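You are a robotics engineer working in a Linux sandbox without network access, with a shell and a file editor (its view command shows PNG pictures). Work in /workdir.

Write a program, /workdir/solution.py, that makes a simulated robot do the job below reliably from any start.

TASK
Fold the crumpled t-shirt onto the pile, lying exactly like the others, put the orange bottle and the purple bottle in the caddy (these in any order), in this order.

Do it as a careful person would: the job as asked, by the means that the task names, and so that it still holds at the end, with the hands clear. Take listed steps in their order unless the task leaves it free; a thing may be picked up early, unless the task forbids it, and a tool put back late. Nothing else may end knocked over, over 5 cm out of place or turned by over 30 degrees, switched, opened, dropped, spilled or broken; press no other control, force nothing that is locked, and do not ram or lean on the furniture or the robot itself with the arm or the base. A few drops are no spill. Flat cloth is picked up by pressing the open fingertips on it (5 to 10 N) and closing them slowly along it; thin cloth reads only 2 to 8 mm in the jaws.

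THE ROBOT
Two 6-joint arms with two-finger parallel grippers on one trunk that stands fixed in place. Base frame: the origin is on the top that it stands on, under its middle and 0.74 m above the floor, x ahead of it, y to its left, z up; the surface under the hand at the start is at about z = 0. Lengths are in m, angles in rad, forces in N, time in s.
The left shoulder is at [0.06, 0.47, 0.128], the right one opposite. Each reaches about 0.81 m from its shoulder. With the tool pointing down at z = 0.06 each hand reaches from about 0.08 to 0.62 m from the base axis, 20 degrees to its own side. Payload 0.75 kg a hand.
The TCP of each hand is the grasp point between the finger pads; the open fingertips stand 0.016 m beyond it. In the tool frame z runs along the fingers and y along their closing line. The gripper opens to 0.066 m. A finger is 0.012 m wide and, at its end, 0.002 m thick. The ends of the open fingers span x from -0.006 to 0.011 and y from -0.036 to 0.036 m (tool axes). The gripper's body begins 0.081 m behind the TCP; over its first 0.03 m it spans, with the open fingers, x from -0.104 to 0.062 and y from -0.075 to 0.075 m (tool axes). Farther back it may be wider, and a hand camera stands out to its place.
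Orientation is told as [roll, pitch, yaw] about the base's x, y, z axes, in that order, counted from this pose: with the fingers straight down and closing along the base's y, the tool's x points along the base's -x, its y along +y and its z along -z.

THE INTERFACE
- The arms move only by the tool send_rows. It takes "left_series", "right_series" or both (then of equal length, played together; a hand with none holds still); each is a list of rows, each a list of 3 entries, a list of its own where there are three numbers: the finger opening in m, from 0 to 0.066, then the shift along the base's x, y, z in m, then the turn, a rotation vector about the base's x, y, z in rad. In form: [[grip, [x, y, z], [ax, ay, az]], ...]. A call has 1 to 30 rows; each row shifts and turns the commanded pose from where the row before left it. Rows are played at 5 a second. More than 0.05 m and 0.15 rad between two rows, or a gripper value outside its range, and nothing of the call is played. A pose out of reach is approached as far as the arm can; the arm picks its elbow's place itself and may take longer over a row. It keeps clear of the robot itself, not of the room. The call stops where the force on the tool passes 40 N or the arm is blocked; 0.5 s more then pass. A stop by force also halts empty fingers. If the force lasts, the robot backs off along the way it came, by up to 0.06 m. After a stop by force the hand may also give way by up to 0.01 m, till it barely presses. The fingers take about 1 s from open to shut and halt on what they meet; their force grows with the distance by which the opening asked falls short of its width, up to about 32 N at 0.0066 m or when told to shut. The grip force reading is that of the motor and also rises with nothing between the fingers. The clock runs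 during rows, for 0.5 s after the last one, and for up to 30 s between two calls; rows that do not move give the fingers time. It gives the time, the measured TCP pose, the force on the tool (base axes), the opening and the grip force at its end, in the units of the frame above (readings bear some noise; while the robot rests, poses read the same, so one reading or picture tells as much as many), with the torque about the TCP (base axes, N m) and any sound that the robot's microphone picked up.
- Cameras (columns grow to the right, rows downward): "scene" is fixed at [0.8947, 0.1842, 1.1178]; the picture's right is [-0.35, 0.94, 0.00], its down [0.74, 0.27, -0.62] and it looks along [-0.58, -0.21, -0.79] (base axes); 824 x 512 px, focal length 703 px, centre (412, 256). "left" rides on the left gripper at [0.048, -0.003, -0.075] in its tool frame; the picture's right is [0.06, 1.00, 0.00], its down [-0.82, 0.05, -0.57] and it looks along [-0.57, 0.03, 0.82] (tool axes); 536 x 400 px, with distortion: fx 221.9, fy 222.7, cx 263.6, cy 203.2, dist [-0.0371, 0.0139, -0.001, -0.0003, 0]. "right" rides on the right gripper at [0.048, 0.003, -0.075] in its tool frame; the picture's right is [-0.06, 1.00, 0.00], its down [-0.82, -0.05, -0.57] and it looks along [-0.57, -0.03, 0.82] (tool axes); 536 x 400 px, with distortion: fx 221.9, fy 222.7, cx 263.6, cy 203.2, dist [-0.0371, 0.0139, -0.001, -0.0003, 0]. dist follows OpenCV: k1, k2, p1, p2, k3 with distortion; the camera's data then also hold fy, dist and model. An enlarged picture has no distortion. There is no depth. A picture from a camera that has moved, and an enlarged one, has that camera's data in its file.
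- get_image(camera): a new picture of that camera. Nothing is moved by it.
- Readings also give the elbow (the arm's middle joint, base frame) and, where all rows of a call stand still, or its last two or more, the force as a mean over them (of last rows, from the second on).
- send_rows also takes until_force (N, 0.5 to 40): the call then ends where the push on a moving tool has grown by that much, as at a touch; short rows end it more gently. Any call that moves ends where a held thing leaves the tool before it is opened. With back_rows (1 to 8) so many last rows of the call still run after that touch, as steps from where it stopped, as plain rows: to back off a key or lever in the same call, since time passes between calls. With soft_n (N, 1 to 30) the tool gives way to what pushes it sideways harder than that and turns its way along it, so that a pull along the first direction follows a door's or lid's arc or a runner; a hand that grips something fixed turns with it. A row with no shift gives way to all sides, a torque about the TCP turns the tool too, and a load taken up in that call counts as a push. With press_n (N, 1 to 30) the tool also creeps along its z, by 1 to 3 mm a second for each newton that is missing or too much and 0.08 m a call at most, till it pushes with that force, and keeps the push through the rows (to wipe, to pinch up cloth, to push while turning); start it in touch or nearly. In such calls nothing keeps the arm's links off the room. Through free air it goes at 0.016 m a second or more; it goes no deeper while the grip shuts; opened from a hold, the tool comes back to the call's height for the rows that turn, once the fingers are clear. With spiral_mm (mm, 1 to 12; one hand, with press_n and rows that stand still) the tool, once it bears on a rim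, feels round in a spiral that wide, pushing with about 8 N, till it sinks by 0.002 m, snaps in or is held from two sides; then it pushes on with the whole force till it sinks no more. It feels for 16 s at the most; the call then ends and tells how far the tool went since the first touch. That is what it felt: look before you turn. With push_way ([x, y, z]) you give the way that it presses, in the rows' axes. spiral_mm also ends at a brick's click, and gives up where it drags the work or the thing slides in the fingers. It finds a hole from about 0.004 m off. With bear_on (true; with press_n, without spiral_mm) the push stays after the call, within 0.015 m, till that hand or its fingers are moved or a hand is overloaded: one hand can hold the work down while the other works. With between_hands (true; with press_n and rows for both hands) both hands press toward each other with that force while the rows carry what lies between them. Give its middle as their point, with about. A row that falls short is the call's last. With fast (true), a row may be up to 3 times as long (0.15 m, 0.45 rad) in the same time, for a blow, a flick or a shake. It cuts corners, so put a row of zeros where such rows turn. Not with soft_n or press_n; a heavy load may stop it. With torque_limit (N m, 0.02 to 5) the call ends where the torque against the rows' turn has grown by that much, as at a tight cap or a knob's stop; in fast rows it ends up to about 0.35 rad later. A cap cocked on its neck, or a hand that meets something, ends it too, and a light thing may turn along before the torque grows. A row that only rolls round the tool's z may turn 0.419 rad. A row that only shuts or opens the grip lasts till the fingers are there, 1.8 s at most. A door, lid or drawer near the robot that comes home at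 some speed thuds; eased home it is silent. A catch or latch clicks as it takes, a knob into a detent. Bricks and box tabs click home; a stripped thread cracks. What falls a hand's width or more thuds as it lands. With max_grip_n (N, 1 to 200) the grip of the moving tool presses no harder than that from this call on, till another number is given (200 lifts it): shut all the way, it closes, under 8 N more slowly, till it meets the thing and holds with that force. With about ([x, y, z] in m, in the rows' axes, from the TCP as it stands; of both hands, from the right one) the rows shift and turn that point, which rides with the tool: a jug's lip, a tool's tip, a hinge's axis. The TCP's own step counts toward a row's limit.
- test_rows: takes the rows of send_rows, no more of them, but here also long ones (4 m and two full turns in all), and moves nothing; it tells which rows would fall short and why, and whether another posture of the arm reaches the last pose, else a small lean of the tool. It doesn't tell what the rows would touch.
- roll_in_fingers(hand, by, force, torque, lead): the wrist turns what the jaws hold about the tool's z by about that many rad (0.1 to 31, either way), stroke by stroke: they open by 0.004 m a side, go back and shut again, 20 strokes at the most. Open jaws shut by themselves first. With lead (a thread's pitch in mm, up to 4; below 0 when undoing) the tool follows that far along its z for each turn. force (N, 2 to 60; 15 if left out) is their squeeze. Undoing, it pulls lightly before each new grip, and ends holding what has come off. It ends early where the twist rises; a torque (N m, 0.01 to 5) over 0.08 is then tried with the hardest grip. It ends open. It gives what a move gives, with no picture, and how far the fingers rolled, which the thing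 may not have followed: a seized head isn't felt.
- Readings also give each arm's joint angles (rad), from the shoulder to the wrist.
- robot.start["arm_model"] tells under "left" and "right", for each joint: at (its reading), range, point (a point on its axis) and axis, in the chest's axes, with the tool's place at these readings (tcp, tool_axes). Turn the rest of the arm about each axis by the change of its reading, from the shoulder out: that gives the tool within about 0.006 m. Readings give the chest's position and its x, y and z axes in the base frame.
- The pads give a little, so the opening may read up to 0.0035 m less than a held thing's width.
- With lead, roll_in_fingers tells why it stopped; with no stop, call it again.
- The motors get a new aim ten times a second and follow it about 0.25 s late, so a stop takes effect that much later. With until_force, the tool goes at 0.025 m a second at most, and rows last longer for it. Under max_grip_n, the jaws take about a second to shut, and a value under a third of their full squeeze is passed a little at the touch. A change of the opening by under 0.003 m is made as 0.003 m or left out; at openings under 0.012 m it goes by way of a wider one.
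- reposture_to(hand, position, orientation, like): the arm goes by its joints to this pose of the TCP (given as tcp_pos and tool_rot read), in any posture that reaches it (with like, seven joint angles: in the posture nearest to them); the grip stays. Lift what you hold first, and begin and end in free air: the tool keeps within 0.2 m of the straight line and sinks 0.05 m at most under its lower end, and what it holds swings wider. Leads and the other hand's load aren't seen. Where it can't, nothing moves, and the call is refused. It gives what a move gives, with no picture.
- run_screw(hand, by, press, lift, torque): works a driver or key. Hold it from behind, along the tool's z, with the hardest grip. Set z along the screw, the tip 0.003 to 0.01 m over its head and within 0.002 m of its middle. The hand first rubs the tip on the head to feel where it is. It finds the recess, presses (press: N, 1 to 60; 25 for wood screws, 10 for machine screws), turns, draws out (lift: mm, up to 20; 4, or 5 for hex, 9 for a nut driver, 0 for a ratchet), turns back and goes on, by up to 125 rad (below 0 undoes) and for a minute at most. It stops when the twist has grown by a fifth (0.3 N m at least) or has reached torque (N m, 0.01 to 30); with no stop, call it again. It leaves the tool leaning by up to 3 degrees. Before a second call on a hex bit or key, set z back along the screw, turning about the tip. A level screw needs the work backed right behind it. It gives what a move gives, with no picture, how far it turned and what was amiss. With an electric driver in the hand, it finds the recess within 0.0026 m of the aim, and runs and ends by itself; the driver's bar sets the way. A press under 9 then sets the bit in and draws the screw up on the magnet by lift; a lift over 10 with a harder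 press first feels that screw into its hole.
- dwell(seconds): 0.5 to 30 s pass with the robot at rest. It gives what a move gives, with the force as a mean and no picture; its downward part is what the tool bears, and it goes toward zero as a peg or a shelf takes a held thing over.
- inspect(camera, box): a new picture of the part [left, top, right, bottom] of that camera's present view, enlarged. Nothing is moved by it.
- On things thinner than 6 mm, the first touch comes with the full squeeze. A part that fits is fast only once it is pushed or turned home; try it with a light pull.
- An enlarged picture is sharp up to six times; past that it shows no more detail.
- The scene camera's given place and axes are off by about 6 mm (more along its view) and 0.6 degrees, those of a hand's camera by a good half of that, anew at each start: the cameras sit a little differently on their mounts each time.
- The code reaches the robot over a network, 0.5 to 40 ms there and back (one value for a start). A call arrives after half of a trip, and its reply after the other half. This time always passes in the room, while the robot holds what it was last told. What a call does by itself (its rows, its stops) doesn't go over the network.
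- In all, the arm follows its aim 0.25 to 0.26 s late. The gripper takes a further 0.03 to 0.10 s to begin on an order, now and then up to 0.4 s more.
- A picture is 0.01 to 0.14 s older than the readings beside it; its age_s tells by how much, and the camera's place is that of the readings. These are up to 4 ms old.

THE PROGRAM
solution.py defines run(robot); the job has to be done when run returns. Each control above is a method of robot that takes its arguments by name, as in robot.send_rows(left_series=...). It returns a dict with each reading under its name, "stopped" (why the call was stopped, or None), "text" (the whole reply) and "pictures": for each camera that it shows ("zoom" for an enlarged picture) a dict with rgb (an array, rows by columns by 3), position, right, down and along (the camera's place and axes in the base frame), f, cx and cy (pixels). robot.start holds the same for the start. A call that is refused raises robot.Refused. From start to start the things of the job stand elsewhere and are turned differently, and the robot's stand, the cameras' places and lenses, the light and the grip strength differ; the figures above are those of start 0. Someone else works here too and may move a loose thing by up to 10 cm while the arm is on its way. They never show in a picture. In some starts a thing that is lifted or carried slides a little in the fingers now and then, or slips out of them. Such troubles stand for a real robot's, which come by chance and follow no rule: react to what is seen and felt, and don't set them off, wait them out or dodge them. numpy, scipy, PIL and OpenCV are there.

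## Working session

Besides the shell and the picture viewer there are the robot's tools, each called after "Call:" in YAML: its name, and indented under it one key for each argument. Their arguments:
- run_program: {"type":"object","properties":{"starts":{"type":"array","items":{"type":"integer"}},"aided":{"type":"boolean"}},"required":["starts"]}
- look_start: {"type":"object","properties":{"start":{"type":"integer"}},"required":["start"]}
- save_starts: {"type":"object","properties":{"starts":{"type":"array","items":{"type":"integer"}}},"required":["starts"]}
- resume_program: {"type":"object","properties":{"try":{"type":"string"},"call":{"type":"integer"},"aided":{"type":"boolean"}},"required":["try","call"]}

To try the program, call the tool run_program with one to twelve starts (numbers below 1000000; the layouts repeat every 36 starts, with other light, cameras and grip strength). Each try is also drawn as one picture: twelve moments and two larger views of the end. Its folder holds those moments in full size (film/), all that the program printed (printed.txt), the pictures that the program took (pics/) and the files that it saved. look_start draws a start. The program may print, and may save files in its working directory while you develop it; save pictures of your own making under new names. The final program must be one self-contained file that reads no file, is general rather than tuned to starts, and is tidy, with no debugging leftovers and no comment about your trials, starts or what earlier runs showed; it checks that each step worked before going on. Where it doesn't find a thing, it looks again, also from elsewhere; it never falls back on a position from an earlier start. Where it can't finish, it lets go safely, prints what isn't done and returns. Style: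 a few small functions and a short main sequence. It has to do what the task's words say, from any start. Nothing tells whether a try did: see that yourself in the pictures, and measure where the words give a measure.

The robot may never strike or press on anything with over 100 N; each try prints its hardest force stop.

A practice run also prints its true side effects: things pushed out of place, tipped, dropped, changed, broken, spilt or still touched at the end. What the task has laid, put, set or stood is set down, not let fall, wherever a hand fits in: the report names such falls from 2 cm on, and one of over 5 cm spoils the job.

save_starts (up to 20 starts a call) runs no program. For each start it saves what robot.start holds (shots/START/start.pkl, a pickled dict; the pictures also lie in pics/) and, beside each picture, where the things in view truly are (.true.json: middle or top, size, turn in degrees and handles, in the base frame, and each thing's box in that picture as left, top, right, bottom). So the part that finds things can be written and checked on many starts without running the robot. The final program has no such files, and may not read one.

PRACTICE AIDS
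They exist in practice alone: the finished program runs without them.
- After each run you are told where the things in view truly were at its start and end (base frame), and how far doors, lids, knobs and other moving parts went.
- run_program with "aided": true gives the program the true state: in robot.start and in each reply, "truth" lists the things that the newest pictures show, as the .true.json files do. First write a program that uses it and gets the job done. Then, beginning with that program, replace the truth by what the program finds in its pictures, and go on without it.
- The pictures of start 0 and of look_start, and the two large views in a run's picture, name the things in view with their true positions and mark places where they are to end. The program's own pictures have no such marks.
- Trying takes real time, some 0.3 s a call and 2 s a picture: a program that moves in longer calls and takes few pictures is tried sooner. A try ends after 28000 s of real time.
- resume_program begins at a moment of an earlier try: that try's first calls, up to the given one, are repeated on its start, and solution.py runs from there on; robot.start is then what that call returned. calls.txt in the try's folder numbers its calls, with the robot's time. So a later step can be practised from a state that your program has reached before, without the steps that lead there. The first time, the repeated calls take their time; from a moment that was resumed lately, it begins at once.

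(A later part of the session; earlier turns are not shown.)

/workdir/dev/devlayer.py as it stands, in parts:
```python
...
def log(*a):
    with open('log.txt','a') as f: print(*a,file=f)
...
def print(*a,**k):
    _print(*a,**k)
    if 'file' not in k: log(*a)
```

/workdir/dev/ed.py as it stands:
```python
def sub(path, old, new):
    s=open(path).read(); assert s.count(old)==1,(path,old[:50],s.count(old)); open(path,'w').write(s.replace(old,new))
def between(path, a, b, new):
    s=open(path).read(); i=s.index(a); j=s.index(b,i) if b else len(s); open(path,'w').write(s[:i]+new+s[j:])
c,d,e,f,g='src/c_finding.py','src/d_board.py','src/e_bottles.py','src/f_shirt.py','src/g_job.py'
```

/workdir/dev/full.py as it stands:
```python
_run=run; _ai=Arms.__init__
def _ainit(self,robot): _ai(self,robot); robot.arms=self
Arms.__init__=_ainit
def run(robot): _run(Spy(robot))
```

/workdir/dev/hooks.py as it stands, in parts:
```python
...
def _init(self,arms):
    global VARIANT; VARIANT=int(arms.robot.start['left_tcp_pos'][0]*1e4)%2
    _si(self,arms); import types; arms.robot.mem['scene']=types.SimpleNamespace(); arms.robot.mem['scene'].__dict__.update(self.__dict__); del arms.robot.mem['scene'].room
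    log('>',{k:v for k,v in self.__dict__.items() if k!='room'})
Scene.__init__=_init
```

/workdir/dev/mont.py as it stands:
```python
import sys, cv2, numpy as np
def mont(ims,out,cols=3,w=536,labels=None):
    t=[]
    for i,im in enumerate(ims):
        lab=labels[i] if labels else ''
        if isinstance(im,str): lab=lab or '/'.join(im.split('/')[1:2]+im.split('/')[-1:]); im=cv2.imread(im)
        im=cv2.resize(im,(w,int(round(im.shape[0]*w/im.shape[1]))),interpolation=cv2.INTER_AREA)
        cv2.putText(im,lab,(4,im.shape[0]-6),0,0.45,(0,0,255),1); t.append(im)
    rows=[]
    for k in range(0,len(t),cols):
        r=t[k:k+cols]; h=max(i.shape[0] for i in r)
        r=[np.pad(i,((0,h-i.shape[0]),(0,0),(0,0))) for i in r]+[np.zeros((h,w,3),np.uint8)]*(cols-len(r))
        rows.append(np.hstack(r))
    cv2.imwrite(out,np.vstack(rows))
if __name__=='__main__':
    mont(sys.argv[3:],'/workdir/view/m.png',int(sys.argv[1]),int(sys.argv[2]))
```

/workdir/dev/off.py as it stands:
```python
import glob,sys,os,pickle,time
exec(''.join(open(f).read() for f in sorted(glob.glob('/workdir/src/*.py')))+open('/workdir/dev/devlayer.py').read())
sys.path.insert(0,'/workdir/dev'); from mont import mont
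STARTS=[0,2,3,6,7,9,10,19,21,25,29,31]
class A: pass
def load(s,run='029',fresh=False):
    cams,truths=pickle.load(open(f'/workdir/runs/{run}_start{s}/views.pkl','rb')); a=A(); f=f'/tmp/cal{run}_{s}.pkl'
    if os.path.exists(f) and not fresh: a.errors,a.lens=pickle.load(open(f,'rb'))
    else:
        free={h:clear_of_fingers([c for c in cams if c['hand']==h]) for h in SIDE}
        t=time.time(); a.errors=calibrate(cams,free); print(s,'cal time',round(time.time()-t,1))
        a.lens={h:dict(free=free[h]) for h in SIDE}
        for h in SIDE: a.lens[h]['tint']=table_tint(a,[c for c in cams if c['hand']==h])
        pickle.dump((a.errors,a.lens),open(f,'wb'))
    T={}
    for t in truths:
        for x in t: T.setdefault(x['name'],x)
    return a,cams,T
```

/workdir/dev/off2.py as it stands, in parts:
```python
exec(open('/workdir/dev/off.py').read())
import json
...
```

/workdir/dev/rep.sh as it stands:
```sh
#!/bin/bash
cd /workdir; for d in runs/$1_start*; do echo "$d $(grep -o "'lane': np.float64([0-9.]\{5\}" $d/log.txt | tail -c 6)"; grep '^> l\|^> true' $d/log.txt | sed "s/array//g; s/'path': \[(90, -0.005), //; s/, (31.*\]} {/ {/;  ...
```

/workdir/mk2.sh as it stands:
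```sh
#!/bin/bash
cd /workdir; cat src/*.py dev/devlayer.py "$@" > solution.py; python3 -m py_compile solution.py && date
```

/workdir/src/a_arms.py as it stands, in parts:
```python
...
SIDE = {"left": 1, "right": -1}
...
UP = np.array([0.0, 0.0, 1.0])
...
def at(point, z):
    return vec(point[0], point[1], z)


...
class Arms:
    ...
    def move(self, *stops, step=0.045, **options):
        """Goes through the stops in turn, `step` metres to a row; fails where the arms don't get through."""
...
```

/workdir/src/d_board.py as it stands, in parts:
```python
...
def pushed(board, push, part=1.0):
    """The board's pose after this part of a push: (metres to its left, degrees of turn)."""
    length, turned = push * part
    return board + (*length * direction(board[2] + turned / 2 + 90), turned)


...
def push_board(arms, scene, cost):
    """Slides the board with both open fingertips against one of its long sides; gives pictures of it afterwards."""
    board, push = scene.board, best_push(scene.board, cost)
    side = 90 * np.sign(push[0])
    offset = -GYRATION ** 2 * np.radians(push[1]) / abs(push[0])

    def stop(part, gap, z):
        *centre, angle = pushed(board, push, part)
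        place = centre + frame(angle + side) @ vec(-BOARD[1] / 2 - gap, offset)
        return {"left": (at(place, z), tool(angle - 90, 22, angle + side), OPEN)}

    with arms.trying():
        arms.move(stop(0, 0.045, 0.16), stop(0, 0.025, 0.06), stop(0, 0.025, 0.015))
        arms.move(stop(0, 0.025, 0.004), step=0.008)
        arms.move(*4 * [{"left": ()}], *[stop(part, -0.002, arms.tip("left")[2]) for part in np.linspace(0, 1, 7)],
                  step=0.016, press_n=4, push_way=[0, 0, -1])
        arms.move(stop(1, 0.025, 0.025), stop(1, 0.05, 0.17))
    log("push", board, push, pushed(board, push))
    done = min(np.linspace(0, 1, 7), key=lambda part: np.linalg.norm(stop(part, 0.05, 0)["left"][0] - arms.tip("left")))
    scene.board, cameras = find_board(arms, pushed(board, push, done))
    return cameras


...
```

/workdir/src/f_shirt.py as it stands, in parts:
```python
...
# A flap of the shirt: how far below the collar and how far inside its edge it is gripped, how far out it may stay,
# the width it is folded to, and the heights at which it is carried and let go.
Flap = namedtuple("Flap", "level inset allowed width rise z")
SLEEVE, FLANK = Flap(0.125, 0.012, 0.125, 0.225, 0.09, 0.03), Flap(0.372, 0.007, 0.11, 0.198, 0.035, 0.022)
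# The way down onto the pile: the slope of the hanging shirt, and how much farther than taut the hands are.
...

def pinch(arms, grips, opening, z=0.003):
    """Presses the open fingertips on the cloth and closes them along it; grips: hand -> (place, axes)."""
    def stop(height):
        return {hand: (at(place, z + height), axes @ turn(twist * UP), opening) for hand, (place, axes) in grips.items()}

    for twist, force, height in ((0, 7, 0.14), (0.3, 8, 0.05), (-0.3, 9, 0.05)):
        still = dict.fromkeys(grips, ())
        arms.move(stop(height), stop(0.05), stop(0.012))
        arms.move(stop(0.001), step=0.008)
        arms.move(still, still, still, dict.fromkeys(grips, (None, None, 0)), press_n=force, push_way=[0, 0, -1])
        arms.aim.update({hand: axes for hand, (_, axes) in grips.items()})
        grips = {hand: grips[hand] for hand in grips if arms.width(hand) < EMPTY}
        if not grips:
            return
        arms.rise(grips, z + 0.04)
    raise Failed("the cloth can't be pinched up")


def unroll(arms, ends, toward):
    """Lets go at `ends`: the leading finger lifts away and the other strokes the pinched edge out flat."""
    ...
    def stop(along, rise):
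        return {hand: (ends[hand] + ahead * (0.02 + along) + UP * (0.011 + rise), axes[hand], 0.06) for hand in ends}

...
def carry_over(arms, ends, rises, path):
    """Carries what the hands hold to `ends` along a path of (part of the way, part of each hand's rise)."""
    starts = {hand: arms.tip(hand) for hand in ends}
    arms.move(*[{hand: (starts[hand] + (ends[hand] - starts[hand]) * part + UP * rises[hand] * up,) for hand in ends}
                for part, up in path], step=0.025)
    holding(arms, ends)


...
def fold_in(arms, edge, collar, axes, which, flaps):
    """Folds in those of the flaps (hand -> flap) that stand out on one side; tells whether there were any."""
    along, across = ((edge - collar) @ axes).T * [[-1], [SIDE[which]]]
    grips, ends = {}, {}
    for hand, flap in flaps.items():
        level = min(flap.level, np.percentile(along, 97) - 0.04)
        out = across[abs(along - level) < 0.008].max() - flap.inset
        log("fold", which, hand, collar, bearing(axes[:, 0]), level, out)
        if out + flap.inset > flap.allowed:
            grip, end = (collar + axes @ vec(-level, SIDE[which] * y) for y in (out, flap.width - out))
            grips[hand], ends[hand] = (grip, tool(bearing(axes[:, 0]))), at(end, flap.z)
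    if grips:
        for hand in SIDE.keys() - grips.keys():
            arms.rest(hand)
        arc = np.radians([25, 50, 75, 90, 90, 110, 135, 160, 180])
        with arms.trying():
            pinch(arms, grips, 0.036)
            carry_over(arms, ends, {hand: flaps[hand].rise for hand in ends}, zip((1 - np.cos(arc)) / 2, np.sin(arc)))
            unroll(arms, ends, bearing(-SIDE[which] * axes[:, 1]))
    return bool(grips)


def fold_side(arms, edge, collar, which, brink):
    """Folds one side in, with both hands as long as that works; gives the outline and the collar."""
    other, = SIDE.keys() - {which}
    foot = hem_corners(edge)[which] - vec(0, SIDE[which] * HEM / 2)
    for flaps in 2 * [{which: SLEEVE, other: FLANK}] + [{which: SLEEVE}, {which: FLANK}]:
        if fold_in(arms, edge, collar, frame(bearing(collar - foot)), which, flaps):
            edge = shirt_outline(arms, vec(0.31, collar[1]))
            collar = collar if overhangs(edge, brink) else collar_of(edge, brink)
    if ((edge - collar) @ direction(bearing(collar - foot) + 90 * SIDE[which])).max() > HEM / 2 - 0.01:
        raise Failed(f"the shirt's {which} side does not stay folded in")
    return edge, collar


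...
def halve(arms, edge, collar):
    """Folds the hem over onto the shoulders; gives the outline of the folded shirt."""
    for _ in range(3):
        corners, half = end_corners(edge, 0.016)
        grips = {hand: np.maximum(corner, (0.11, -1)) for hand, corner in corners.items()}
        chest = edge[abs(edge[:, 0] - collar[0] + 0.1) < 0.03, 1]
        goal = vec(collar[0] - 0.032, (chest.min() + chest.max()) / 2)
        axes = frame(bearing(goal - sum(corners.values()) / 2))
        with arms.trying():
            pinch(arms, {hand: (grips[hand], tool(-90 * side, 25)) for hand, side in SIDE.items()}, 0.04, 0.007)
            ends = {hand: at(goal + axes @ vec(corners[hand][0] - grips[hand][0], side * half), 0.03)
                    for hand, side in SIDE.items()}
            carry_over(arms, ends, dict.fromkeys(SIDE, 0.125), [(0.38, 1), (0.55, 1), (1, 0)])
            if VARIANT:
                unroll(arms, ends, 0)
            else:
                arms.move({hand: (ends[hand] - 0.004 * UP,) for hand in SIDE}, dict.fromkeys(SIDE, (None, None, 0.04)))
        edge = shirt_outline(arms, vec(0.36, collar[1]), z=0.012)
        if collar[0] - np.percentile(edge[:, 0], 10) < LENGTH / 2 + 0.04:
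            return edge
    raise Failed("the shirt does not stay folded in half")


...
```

```bash
cd /workdir; cat > /tmp/q.py <<'E'
import glob,re,numpy as np
for d in sorted(glob.glob('runs/04[89]_start*')+glob.glob('runs/05*_start*')):
    try: L=open(d+'/log.txt').read().split('\n')
    except: continue
    i=[k for k,l in enumerate(L) if l.startswith('fold left right')]
    if not i: continue
    out=[]
    for l in L[i[0]+1:]:
        if 'carry_over' in l or 'Looking' in l: break
        m=re.search(r'\| r \[(.*?)\] F\[(.*?)\] g([\d.]+)',l)
        if m and 'pinch:' in l and float(m.group(3))<0.02: out.append(' '.join(m.group(1).split())+' Fz'+m.group(2).split()[2]+' g'+m.group(3))
    print(d[5:].replace('_start',' '),out)
E
python3 /tmp/q.py; grep -n -B12 -A8 'Looking again' runs/052_start179/log.txt | cut -c1-200
```

```text
048 101 ['145 173 1 Fz6 g0.0018']
048 13 ['146 165 10 Fz7 g0.0019']
048 15 ['157 170 1 Fz7 g0.0019']
048 16 ['152 180 2 Fz8 g0.0', '150 179 2 Fz3 g0.0', '153 181 3 Fz12 g0.0']
048 18 ['146 181 1 Fz9 g0.0016']
048 72 ['143 209 3 Fz7 g0.0', '142 205 2 Fz4 g0.0', '147 207 4 Fz10 g0.0']
048 74 ['157 165 4 Fz10 g0.0', '155 162 4 Fz7 g0.0', '156 160 4 Fz6 g0.0']
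048 77 ['148 172 1 Fz11 g0.0', '147 168 1 Fz6 g0.0', '150 169 2 Fz4 g0.0']
048 82 ['144 197 5 Fz8 g0.0', '142 193 5 Fz4 g0.0', '143 193 6 Fz6 g0.0']
048 86 ['149 168 4 Fz7 g0.0018']
048 92 ['157 176 4 Fz10 g0.0019']
048 97 ['142 169 4 Fz9 g0.0022']
049 74 ['121 169 7 Fz9 g0.0081']
050 74 ['163 141 5 Fz10 g0.002']
051 108 ['151 161 1 Fz9 g0.0022']
051 112 ['149 149 6 Fz9 g0.0019']
051 115 ['150 131 3 Fz10 g0.0021']
051 120 ['156 141 2 Fz8 g0.0021']
051 122 ['129 -4 5 Fz8 g0.0042']
051 129 ['141 126 1 Fz7 g0.0021']
051 131 ['143 132 5 Fz11 g0.002']
051 133 ['134 130 3 Fz9 g0.0019']
051 137 ['133 130 0 Fz12 g0.002']
051 139 ['153 161 3 Fz10 g0.0018']
051 141 ['150 155 0 Fz9 g0.0019']
051 143 ['147 150 2 Fz9 g0.0019']
052 147 ['134 132 3 Fz5 g0.0019']
052 152 ['156 144 4 Fz9 g0.002']
052 153 ['161 137 2 Fz9 g0.0022']
052 158 ['139 144 4 Fz12 g0.0019']
052 161 ['141 139 6 Fz8 g0.003']
052 164 ['128 130 4 Fz12 g0.0021']
052 167 ['143 141 5 Fz9 g0.0022']
052 169 ['144 134 3 Fz10 g0.0026']
052 173 ['149 124 0 Fz12 g0.0022']
052 175 ['155 156 5 Fz9 g0.0019']
052 177 ['147 165 -8 Fz11 g0.0', '146 161 -8 Fz4 g0.0', '150 164 -8 Fz12 g0.0']
052 179 ['153 154 3 Fz9 g0.002']
97-[116] halve.carry_over:881 t=175.2 w=2381 | l [470  90  20] F[-5  3  1] g0.0055 | r [475 -72  18] F[-6 -4  0] g0.0027 
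98-[117] fold_shirt.halve:1037 t=176.7 w=2401 | l [474  87  22] F[1 0 0] g0.0406 | r [478 -68  23] F[-5 -3  1] g0.0398 
99-[118] look.rise:186 t=177.9 w=2414 | l [477  86 137] F[ 1 -1 -2] g0.0406 | r [480 -65 135] F[ 1  0 -2] g0.0398 
100-[119] shirt_outline.look:425 t=179.8 w=2419 | l [365 247 303] F[ 3 -1  0] g0.0655 | r [ 366 -227  305] F[6 3 3] g0.0659 
101-[122] shirt_outline.look:425 t=181.0 w=2423 | l [356 169 295] F[-4  3 -2] g0.0655 | r [ 355 -155  293] F[-4 -3 -4] g0.0659 
102-   truth [[0.474, -0.033, 0.051], [0.478, 0.051, 0.043], [0.454, -0.022, 0.021], [0.42, -0.018, 0.011]] neck [0.524, 0.007, 0.002] top 0.056 corners [[0.513, -0.08, 0.008], [0.512, 0.102, 0.006], 
103-[125] shirt_onto_pile.rest:191 t=183.5 w=2428 | r [ 284 -296  251] F[3 3 2] g0.0659 
104-[126] find_board.look:425 t=186.8 w=2432 | l [207 500 314] F[1 0 2] g0.0655 
105-[128] find_board.look:425 t=188.3 w=2436 | l [202 647 308] F[-1 -2 -3] g0.0655 
106-[130] fetch_pile.push_board:616 t=194.1 w=2445 | l [332 692  19] F[0 1 2] g0.0655 
107-[131] fetch_pile.push_board:617 t=195.0 w=2447 | l [332 691   3] F[0 1 2] g0.0655 
108-[132] fetch_pile.push_board:618 t=201.4 w=2458 | l [283 376   4] F[0 0 2] g0.0655 {'stopped': 'stopped in row 30 (left hand): the force on the tool passed its limit at 40 N (the readings are from 
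109:Looking again: a move was cut short (stopped in row 30 (left hand): the force on the tool passed its limit at 40 N (the readings are from after the stop); the commanded pose is now the measured on
110-[133] __exit__.trying:210 t=202.9 w=2459 | l [283 376   4] F[0 0 1] g0.0655 | r [ 282 -298  251] F[0 0 0] g0.0659 {'stops so far': '1, the hardest at 40 N'}
111-[134] trying.let_go:200 t=203.7 w=2460 | l [283 376   4] F[1 0 0] g0.0655 | r [ 282 -298  251] F[-1  1 -1] g0.0659 {'stops so far': '1, the hardest at 40 N'}
112-[135] let_go.rise:186 t=205.0 w=2462 | l [280 375 163] F[ 1  0 -2] g0.0655 {'stops so far': '1, the hardest at 40 N'}
113-push [  0.32    0.56  -11.517] [-0.333 16.   ] [0.299 0.228 4.483]
114-[136] find_board.look:425 t=208.3 w=2469 | l [189 145 315] F[-2  5 -4] g0.0655 {'stops so far': '1, the hardest at 40 N'}
115-[138] find_board.look:425 t=209.9 w=2473 | l [175 292 312] F[ 1 -4  3] g0.0655 {'stops so far': '1, the hardest at 40 N'}
116-[140] lift_by_fold.pinch:854 t=214.2 w=2482 | l [323  93  21] F[ 0 -1  2] g0.0468 | r [326 -66  25] F[0 1 1] g0.0468 {'stops so far': '1, the hardest at 40 N'}
117-[141] lift_by_fold.pinch:855 t=215.1 w=2492 | l [328  91  10] F[-4  2  7] g0.0464 | r [328 -64  10] F[-2 -2  6] g0.0468 {'stops so far': '1, the hardest at 40 N'}
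```

```bash
cd /workdir; cat > /tmp/pp.py <<'E'
import glob,re,sys,numpy as np
exec(open('/workdir/dev/off.py').read())
for d in sorted(glob.glob(f'runs/{sys.argv[1]}_start*')):
    L=open(d+'/log.txt').read().split('\n'); num=lambda s:np.array(re.findall(r'-?\d+\.?\d*',s),float)
    for i,l in enumerate(L):
        if l.startswith('push '):
            a=num(l); b,p=a[:3],a[3:5]; nx=[x for x in L[i+1:] if x.startswith(('back','push','> lay'))]
            if not nx: continue
            act=num(nx[0])[2:5] if nx[0].startswith('> lay') else num(nx[0])[:3]
            hs=[' '.join(re.search(r'\| l (.*?) g',x).group(1).split()) for x in L[i-5:i] if 'push_board' in x]
            e=act-pushed(b,p)
            print(d[5:].replace('_start',' '),b[:2],int(b[2]),p[0],int(p[1]),'err',(e[:2]*1000).astype(int),int(e[2]),hs[1:-1])
    print('    home',[x for x in L if x.startswith('back')][-1:])
E
python3 /tmp/pp.py 052
```

```text
052 147 [0.33  0.494] 20 -0.237 -34 err [ 2 -2] 0 ['[324 631 5] F[-3 0 11]', '[409 350 4] F[-4 2 4]']
052 147 [0.356 0.252] -12 0.243 34 err [4 9] 0 ['[369 117 3] F[0 0 1]', '[415 411 1] F[ 5 -3 7]']
    home ['back [ 0.34   0.504 22.512] [ 0.33   0.494 20.423]']
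052 152 [0.353 0.492] -21 -0.257 10 err [-1  0] 0 ['[390 616 5] F[0 1 2]', '[291 349 3] F[3 1 8]']
052 152 [0.281 0.244] -10 0.258 -10 err [ 3 11] 0 ['[247 119 3] F[ 0 -2 2]', '[305 397 1] F[ 2 -3 6]']
    home ['back [  0.354   0.504 -19.838] [  0.353   0.492 -21.457]']
052 153 [0.306 0.423] -10 -0.162 0 err [-3  0] 0 ['[329 551 4] F[1 0 2]', '[298 365 3] F[4 1 8]']
052 153 [0.278 0.262] -8 0.163 -4 err [ 3 12] 0 ['[251 135 4] F[0 0 2]', '[279 322 0] F[ 2 -4 6]']
    home ['back [  0.312   0.435 -12.403] [  0.306   0.423 -10.159]']
052 158 [0.337 0.415] -19 -0.172 8 err [-4 -3] 0 ['[368 543 4] F[ 1 2 11]', '[299 353 3] F[4 1 4]']
052 158 [0.29  0.244] -11 0.178 -8 err [3 6] 0 ['[249 121 3] F[0 1 2]', '[293 318 0] F[ 1 -3 8]']
    home ['back [  0.342   0.422 -20.212] [  0.337   0.415 -19.605]']
052 161 [0.337 0.473] 16 -0.242 -28 err [ 1 -3] 0 ['[332 607 3] F[-2 1 6]', '[400 327 4] F[-4 1 7]']
052 161 [0.35  0.225] -11 0.248 30 err [9 9] -1 ['[357 93 4] F[-1 1 1]', '[403 382 2] F[ 4 -2 6]']
    home ['back [ 0.346  0.482 16.874] [ 0.337  0.473 16.246]']
052 164 [0.302 0.422] -14 -0.187 14 err [-2 -1] 0 ['[315 552 4] F[0 0 2]', '[257 340 3] F[3 1 1]']
052 164 [0.281 0.234] 1 0.183 -30 err [-4 13] 0 ['[235 104 4] F[ 0 -1 2]', '[234 342 0] F[ 2 -4 5]']
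    home ['back [  0.321   0.425 -28.935] [  0.302   0.422 -14.729]']
052 167 [0.348 0.425] 13 -0.172 -26 err [-1 -2] 0 ['[360 562 5] F[-3 1 13]', '[415 346 6] F[-5 2 7]']
052 167 [0.35  0.249] -11 0.178 26 err [7 8] 0 ['[364 116 2] F[-4 6 2]', '[416 332 3] F[ 4 -4 7]']
    home ['back [ 0.354  0.435 13.883] [ 0.348  0.425 13.882]']
052 169 [0.302 0.534] 7 -0.302 -18 err [-1 -2] 0 ['[303 665 4] F[1 1 2]', '[327 331 3] F[-4 2 5]']
052 169 [0.293 0.226] -11 0.308 18 err [1 7] 0 ['[284 95 4] F[ 0 -1 2]', '[339 430 1] F[ 3 -4 8]']
    home ['back [0.31  0.541 5.656] [0.302 0.534 7.173]']
052 173 [0.299 0.549] 6 -0.343 -18 err [3 0] 0 ['[299 680 4] F[0 2 2]', '[319 307 2] F[-2 3 6]']
052 173 [0.29  0.201] -11 0.343 18 err [0 7] 0 ['[279 71 3] F[0 0 2]', '[332 440 -1] F[ 3 -3 6]']
    home ['back [0.307 0.551 6.187] [0.299 0.549 6.649]']
052 175 [0.36  0.543] -24 -0.318 24 err [-5 -2] 0 ['[394 671 3] F[0 0 2]', '[271 337 3] F[3 0 7]']
052 175 [0.289 0.226] -1 0.323 -22 err [3 5] 0 ['[266 98 4] F[0 0 2]', '[300 452 0] F[ 2 -2 6]']
    home ['back [  0.364   0.547 -24.214] [  0.36    0.543 -24.712]']
    home []
052 179 [0.32 0.56] -11 -0.333 16 err [-5 38] -3 []
052 179 [0.302 0.267] 2 0.298 -14 err [0 5] 0 ['[294 136 3] F[0 1 2]', '[294 463 0] F[ 3 -2 3]']
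    home ['back [  0.327   0.569 -12.733] [  0.32    0.56  -11.517]']
```

```bash
cd /workdir; ls runs/052_start147/pics | grep -i 'zoom\|scene' | head; python3 dev/mont.py 3 500 $(for s in 147 153 158 161 167 169 173 175 179; do ls runs/052_start$s/pics/*zoom*.png | tail -1; done)
```

```text
000_scene.json
000_scene.png
182_zoom.json
182_zoom.png
```

View /workdir/view/m.png

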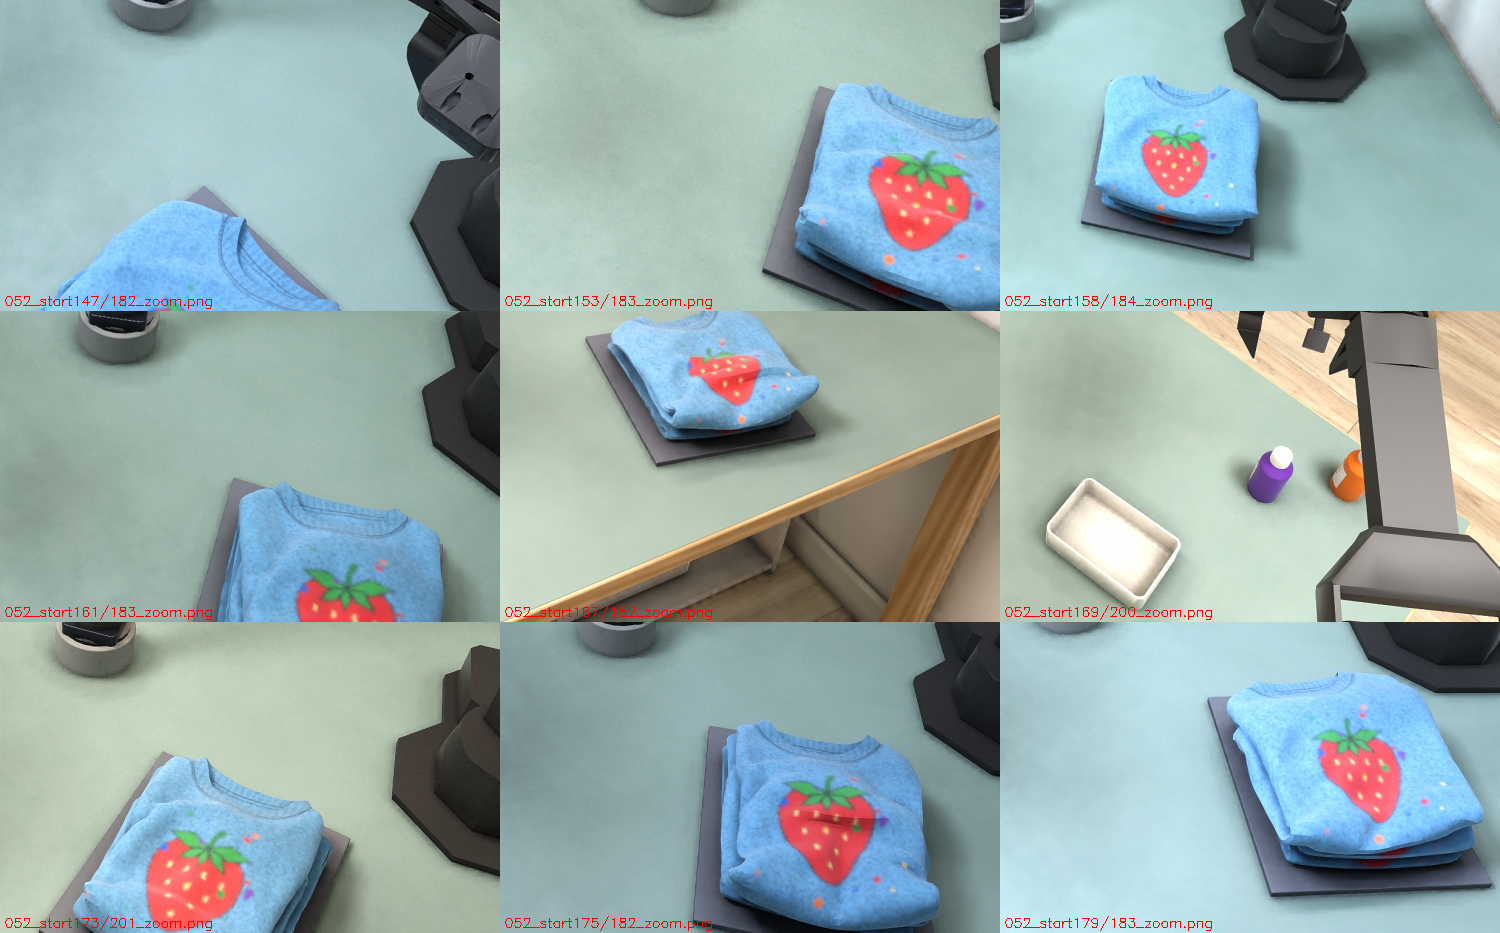

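```bash
cd /workdir; rm -rf /tmp/src_052; cp -r src /tmp/src_052; cat > /tmp/e.py <<'E'
exec(open('dev/ed.py').read())
sub(f,'''# the width it is folded to, and the heights at which it is carried and let go.
Flap = namedtuple("Flap", "level inset allowed width rise z")
SLEEVE, FLANK = Flap(0.125, 0.012, 0.125, 0.225, 0.09, 0.03), Flap(0.372, 0.007, 0.11, 0.198, 0.035, 0.022)''',
'''# the width it is folded to, and the height at which it is let go.
Flap = namedtuple("Flap", "level inset allowed width z")
SLEEVE, FLANK = Flap(0.125, 0.012, 0.125, 0.227, 0.03), Flap(0.372, 0.002, 0.11, 0.2, 0.022)''')
sub(f,'def pinch(arms, grips, opening, z=0.003):','def pinch(arms, grips, opening, z=0.003, tries=3):')
sub(f,'(0.3, 8, 0.05), (-0.3, 9, 0.05)):','(0.3, 8, 0.05), (-0.3, 9, 0.05))[:tries]:')
sub(f,'''    grips, ends = {}, {}
    for hand, flap''','''    grips, ends, rises = {}, {}, {}
    for hand, flap''')
sub(f,'''at(end, flap.z)
''','''at(end, flap.z)
            rises[hand] = 0.7 * (out - flap.width / 2)
''')
sub(f,'pinch(arms, grips, 0.036)','pinch(arms, grips, 0.036, tries=1)')
sub(f,'carry_over(arms, ends, {hand: flaps[hand].rise for hand in ends}, zip','carry_over(arms, ends, rises, zip')
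sub(f,'''"""Folds one side in, with both hands as long as that works; gives the outline and the collar."""''','''"""Folds one side in with both hands, and what then stands out with the nearer one; gives outline and collar."""''')
sub(f,'''for flaps in 2 * [{which: SLEEVE, other: FLANK}] + [{which: SLEEVE}, {which: FLANK}]:''','''for flaps in ([{which: SLEEVE, other: FLANK}] + 2 * [{which: FLANK}, {which: SLEEVE}])[VARIANT * (which == "left"):]:''')
sub(f,'''            if VARIANT:
                unroll(arms, ends, 0)
            else:
                arms.move({hand: (ends[hand] - 0.004 * UP,) for hand in SIDE}, dict.fromkeys(SIDE, (None, None, 0.04)))
''','''            arms.move({hand: (ends[hand] - 0.004 * UP,) for hand in SIDE}, dict.fromkeys(SIDE, (None, None, 0.04)))
''')
sub(d,'stop(part, -0.002, arms','stop(part, 0, arms')
E
python3 /tmp/e.py; grep -c 'pinch:' runs/05[12]_start*/log.txt | tr '\n' ' '; grep -h -c 'pinch.rise' runs/05[12]_start*/log.txt | tr '\n' ' '
sed -i "s/VARIANT=int(arms.robot.start\['left_tcp_pos'\]\[0\]\*1e4)%2/VARIANT=0/" dev/hooks.py
sed -i "s/^    log('>',{k:v for k,v in self.__dict__.items() if k!='room'})/&; VARIANT=int(self.lane==0.03 and self.brink>0.53)/" dev/hooks.py; tail -8 dev/hooks.py; grep -ho "'brink': [^,]*,\|'lane': [^,]*" runs/05[12]_start*/log.txt | paste - - | sed 's/np.float64//g' | cut -c1-60 | paste <(ls -d runs/05[12]_start*) -
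```

```text
runs/051_start108/log.txt:18 runs/051_start112/log.txt:18 runs/051_start115/log.txt:18 runs/051_start120/log.txt:18 runs/051_start122/log.txt:15 runs/051_start129/log.txt:18 runs/051_start131/log.txt:18 runs/051_start133/log.txt:18 runs/051_start137/log.txt:18 runs/051_start139/log.txt:18 runs/051_start141/log.txt:18 runs/051_start143/log.txt:18 runs/052_start147/log.txt:18 runs/052_start152/log.txt:18 runs/052_start153/log.txt:18 runs/052_start158/log.txt:21 runs/052_start161/log.txt:18 runs/052_start164/log.txt:18 runs/052_start167/log.txt:18 runs/052_start169/log.txt:18 runs/052_start173/log.txt:18 runs/052_start175/log.txt:18 runs/052_start177/log.txt:60 runs/052_start179/log.txt:18 0 0 0 0 1 0 0 0 0 0 0 0 0 0 0 1 0 0 0 0 0 0 15 0 def survey(arms):
    cams=_sv(arms); pickle.dump((cams,[arms.robot.truth]+[arms.robot.start.get('truth')]),open('views.pkl','wb')); return cams
_si=Scene.__init__
def _init(self,arms):
    global VARIANT; VARIANT=0
    _si(self,arms); import types; arms.robot.mem['scene']=types.SimpleNamespace(); arms.robot.mem['scene'].__dict__.update(self.__dict__); del arms.robot.mem['scene'].room
    log('>',{k:v for k,v in self.__dict__.items() if k!='room'}); VARIANT=int(self.lane==0.03 and self.brink>0.53)
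Scene.__init__=_init
runs/051_start108	'brink': (0.5620000000000005),	'lane': (0.07500000000000046)
runs/051_start112	'brink': (0.5640000000000005),	'lane': 0.03}
runs/051_start115	'brink': (0.5680000000000005),	'lane': 0.03}
runs/051_start120	'brink': (0.5080000000000005),	'lane': 0.03}
runs/051_start122	'brink': (0.5120000000000005),	'lane': 0.03}
runs/051_start129	'brink': (0.5500000000000005),	'lane': (0.030000000000000387
runs/051_start131	'brink': (0.5600000000000005),	'lane': 0.03}
runs/051_start133	'brink': (0.46200000000000047),	'lane': 0.03}
runs/051_start137	'brink': (0.5160000000000005),	'lane': 0.03}
runs/051_start139	'brink': (0.5560000000000005),	'lane': (0.07200000000000042)
runs/051_start141	'brink': (0.5640000000000005),	'lane': (0.07700000000000046)
runs/051_start143	'brink': (0.5580000000000005),	'lane': (0.05900000000000044)
runs/052_start147	'brink': (0.5620000000000005),	'lane': 0.03}
runs/052_start152	'brink': (0.5600000000000005),	'lane': (0.031000000000000416
runs/052_start153	'brink': (0.5600000000000005),	'lane': 0.03}
runs/052_start158	'brink': (0.5120000000000005),	'lane': 0.03}
runs/052_start161	'brink': (0.5100000000000005),	'lane': 0.03}
runs/052_start164	'brink': (0.5600000000000005),	'lane': 0.03}
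runs/052_start167	'brink': (0.5620000000000005),	'lane': 0.03}
runs/052_start169	'brink': (0.46200000000000047),	'lane': 0.03}
runs/052_start173	'brink': (0.5120000000000005),	'lane': 0.03}
runs/052_start175	'brink': (0.5560000000000005),	'lane': (0.07000000000000042)
runs/052_start177	'brink': (0.5600000000000005),	'lane': (0.07900000000000046)
runs/052_start179	'brink': (0.5560000000000005),	'lane': (0.06100000000000044)
```

```bash
cd /workdir; grep -B3 -A4 'pinch.rise' runs/052_start158/log.txt | cut -c1-150; ./mk2.sh dev/hooks.py dev/full.py
```

```text
[46] spread_by_cuffs.pinch:854 t=52.2 w=176 | l [138 119  21] F[ 0 -1  2] g0.0315 | r [305  17  18] F[0 1 1] g0.0321 
[47] spread_by_cuffs.pinch:855 t=53.3 w=207 | l [135 119   4] F[ 0 -1  2] g0.0315 | r [305  18   6] F[0 0 5] g0.0321 
[48] spread_by_cuffs.pinch:856 t=55.6 w=303 | l [136 117   0] F[ 0 -2  8] g0.0042 | r [301  23   5] F[-1  2 13] g0.0 
[49] pinch.rise:186 t=56.4 w=329 | r [301  16  25] F[-2 -3 -1] g0.0 
[50] spread_by_cuffs.pinch:854 t=57.9 w=374 | r [306  20  22] F[2 4 1] g0.0321 
[51] spread_by_cuffs.pinch:855 t=59.1 w=413 | r [305  20  10] F[0 1 2] g0.0321 
[52] spread_by_cuffs.pinch:856 t=65.2 w=650 | r [303  24   6] F[-2 -1  9] g0.0058 
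[53] fold_shirt.spread_by_cuffs:906 t=68.8 w=793 | l [238 243 370] F[-1 -6 -5] g0.004 | r [ 243 -182  364] F[ 0  8 -1] g0.0029 
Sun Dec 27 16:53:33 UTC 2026
```

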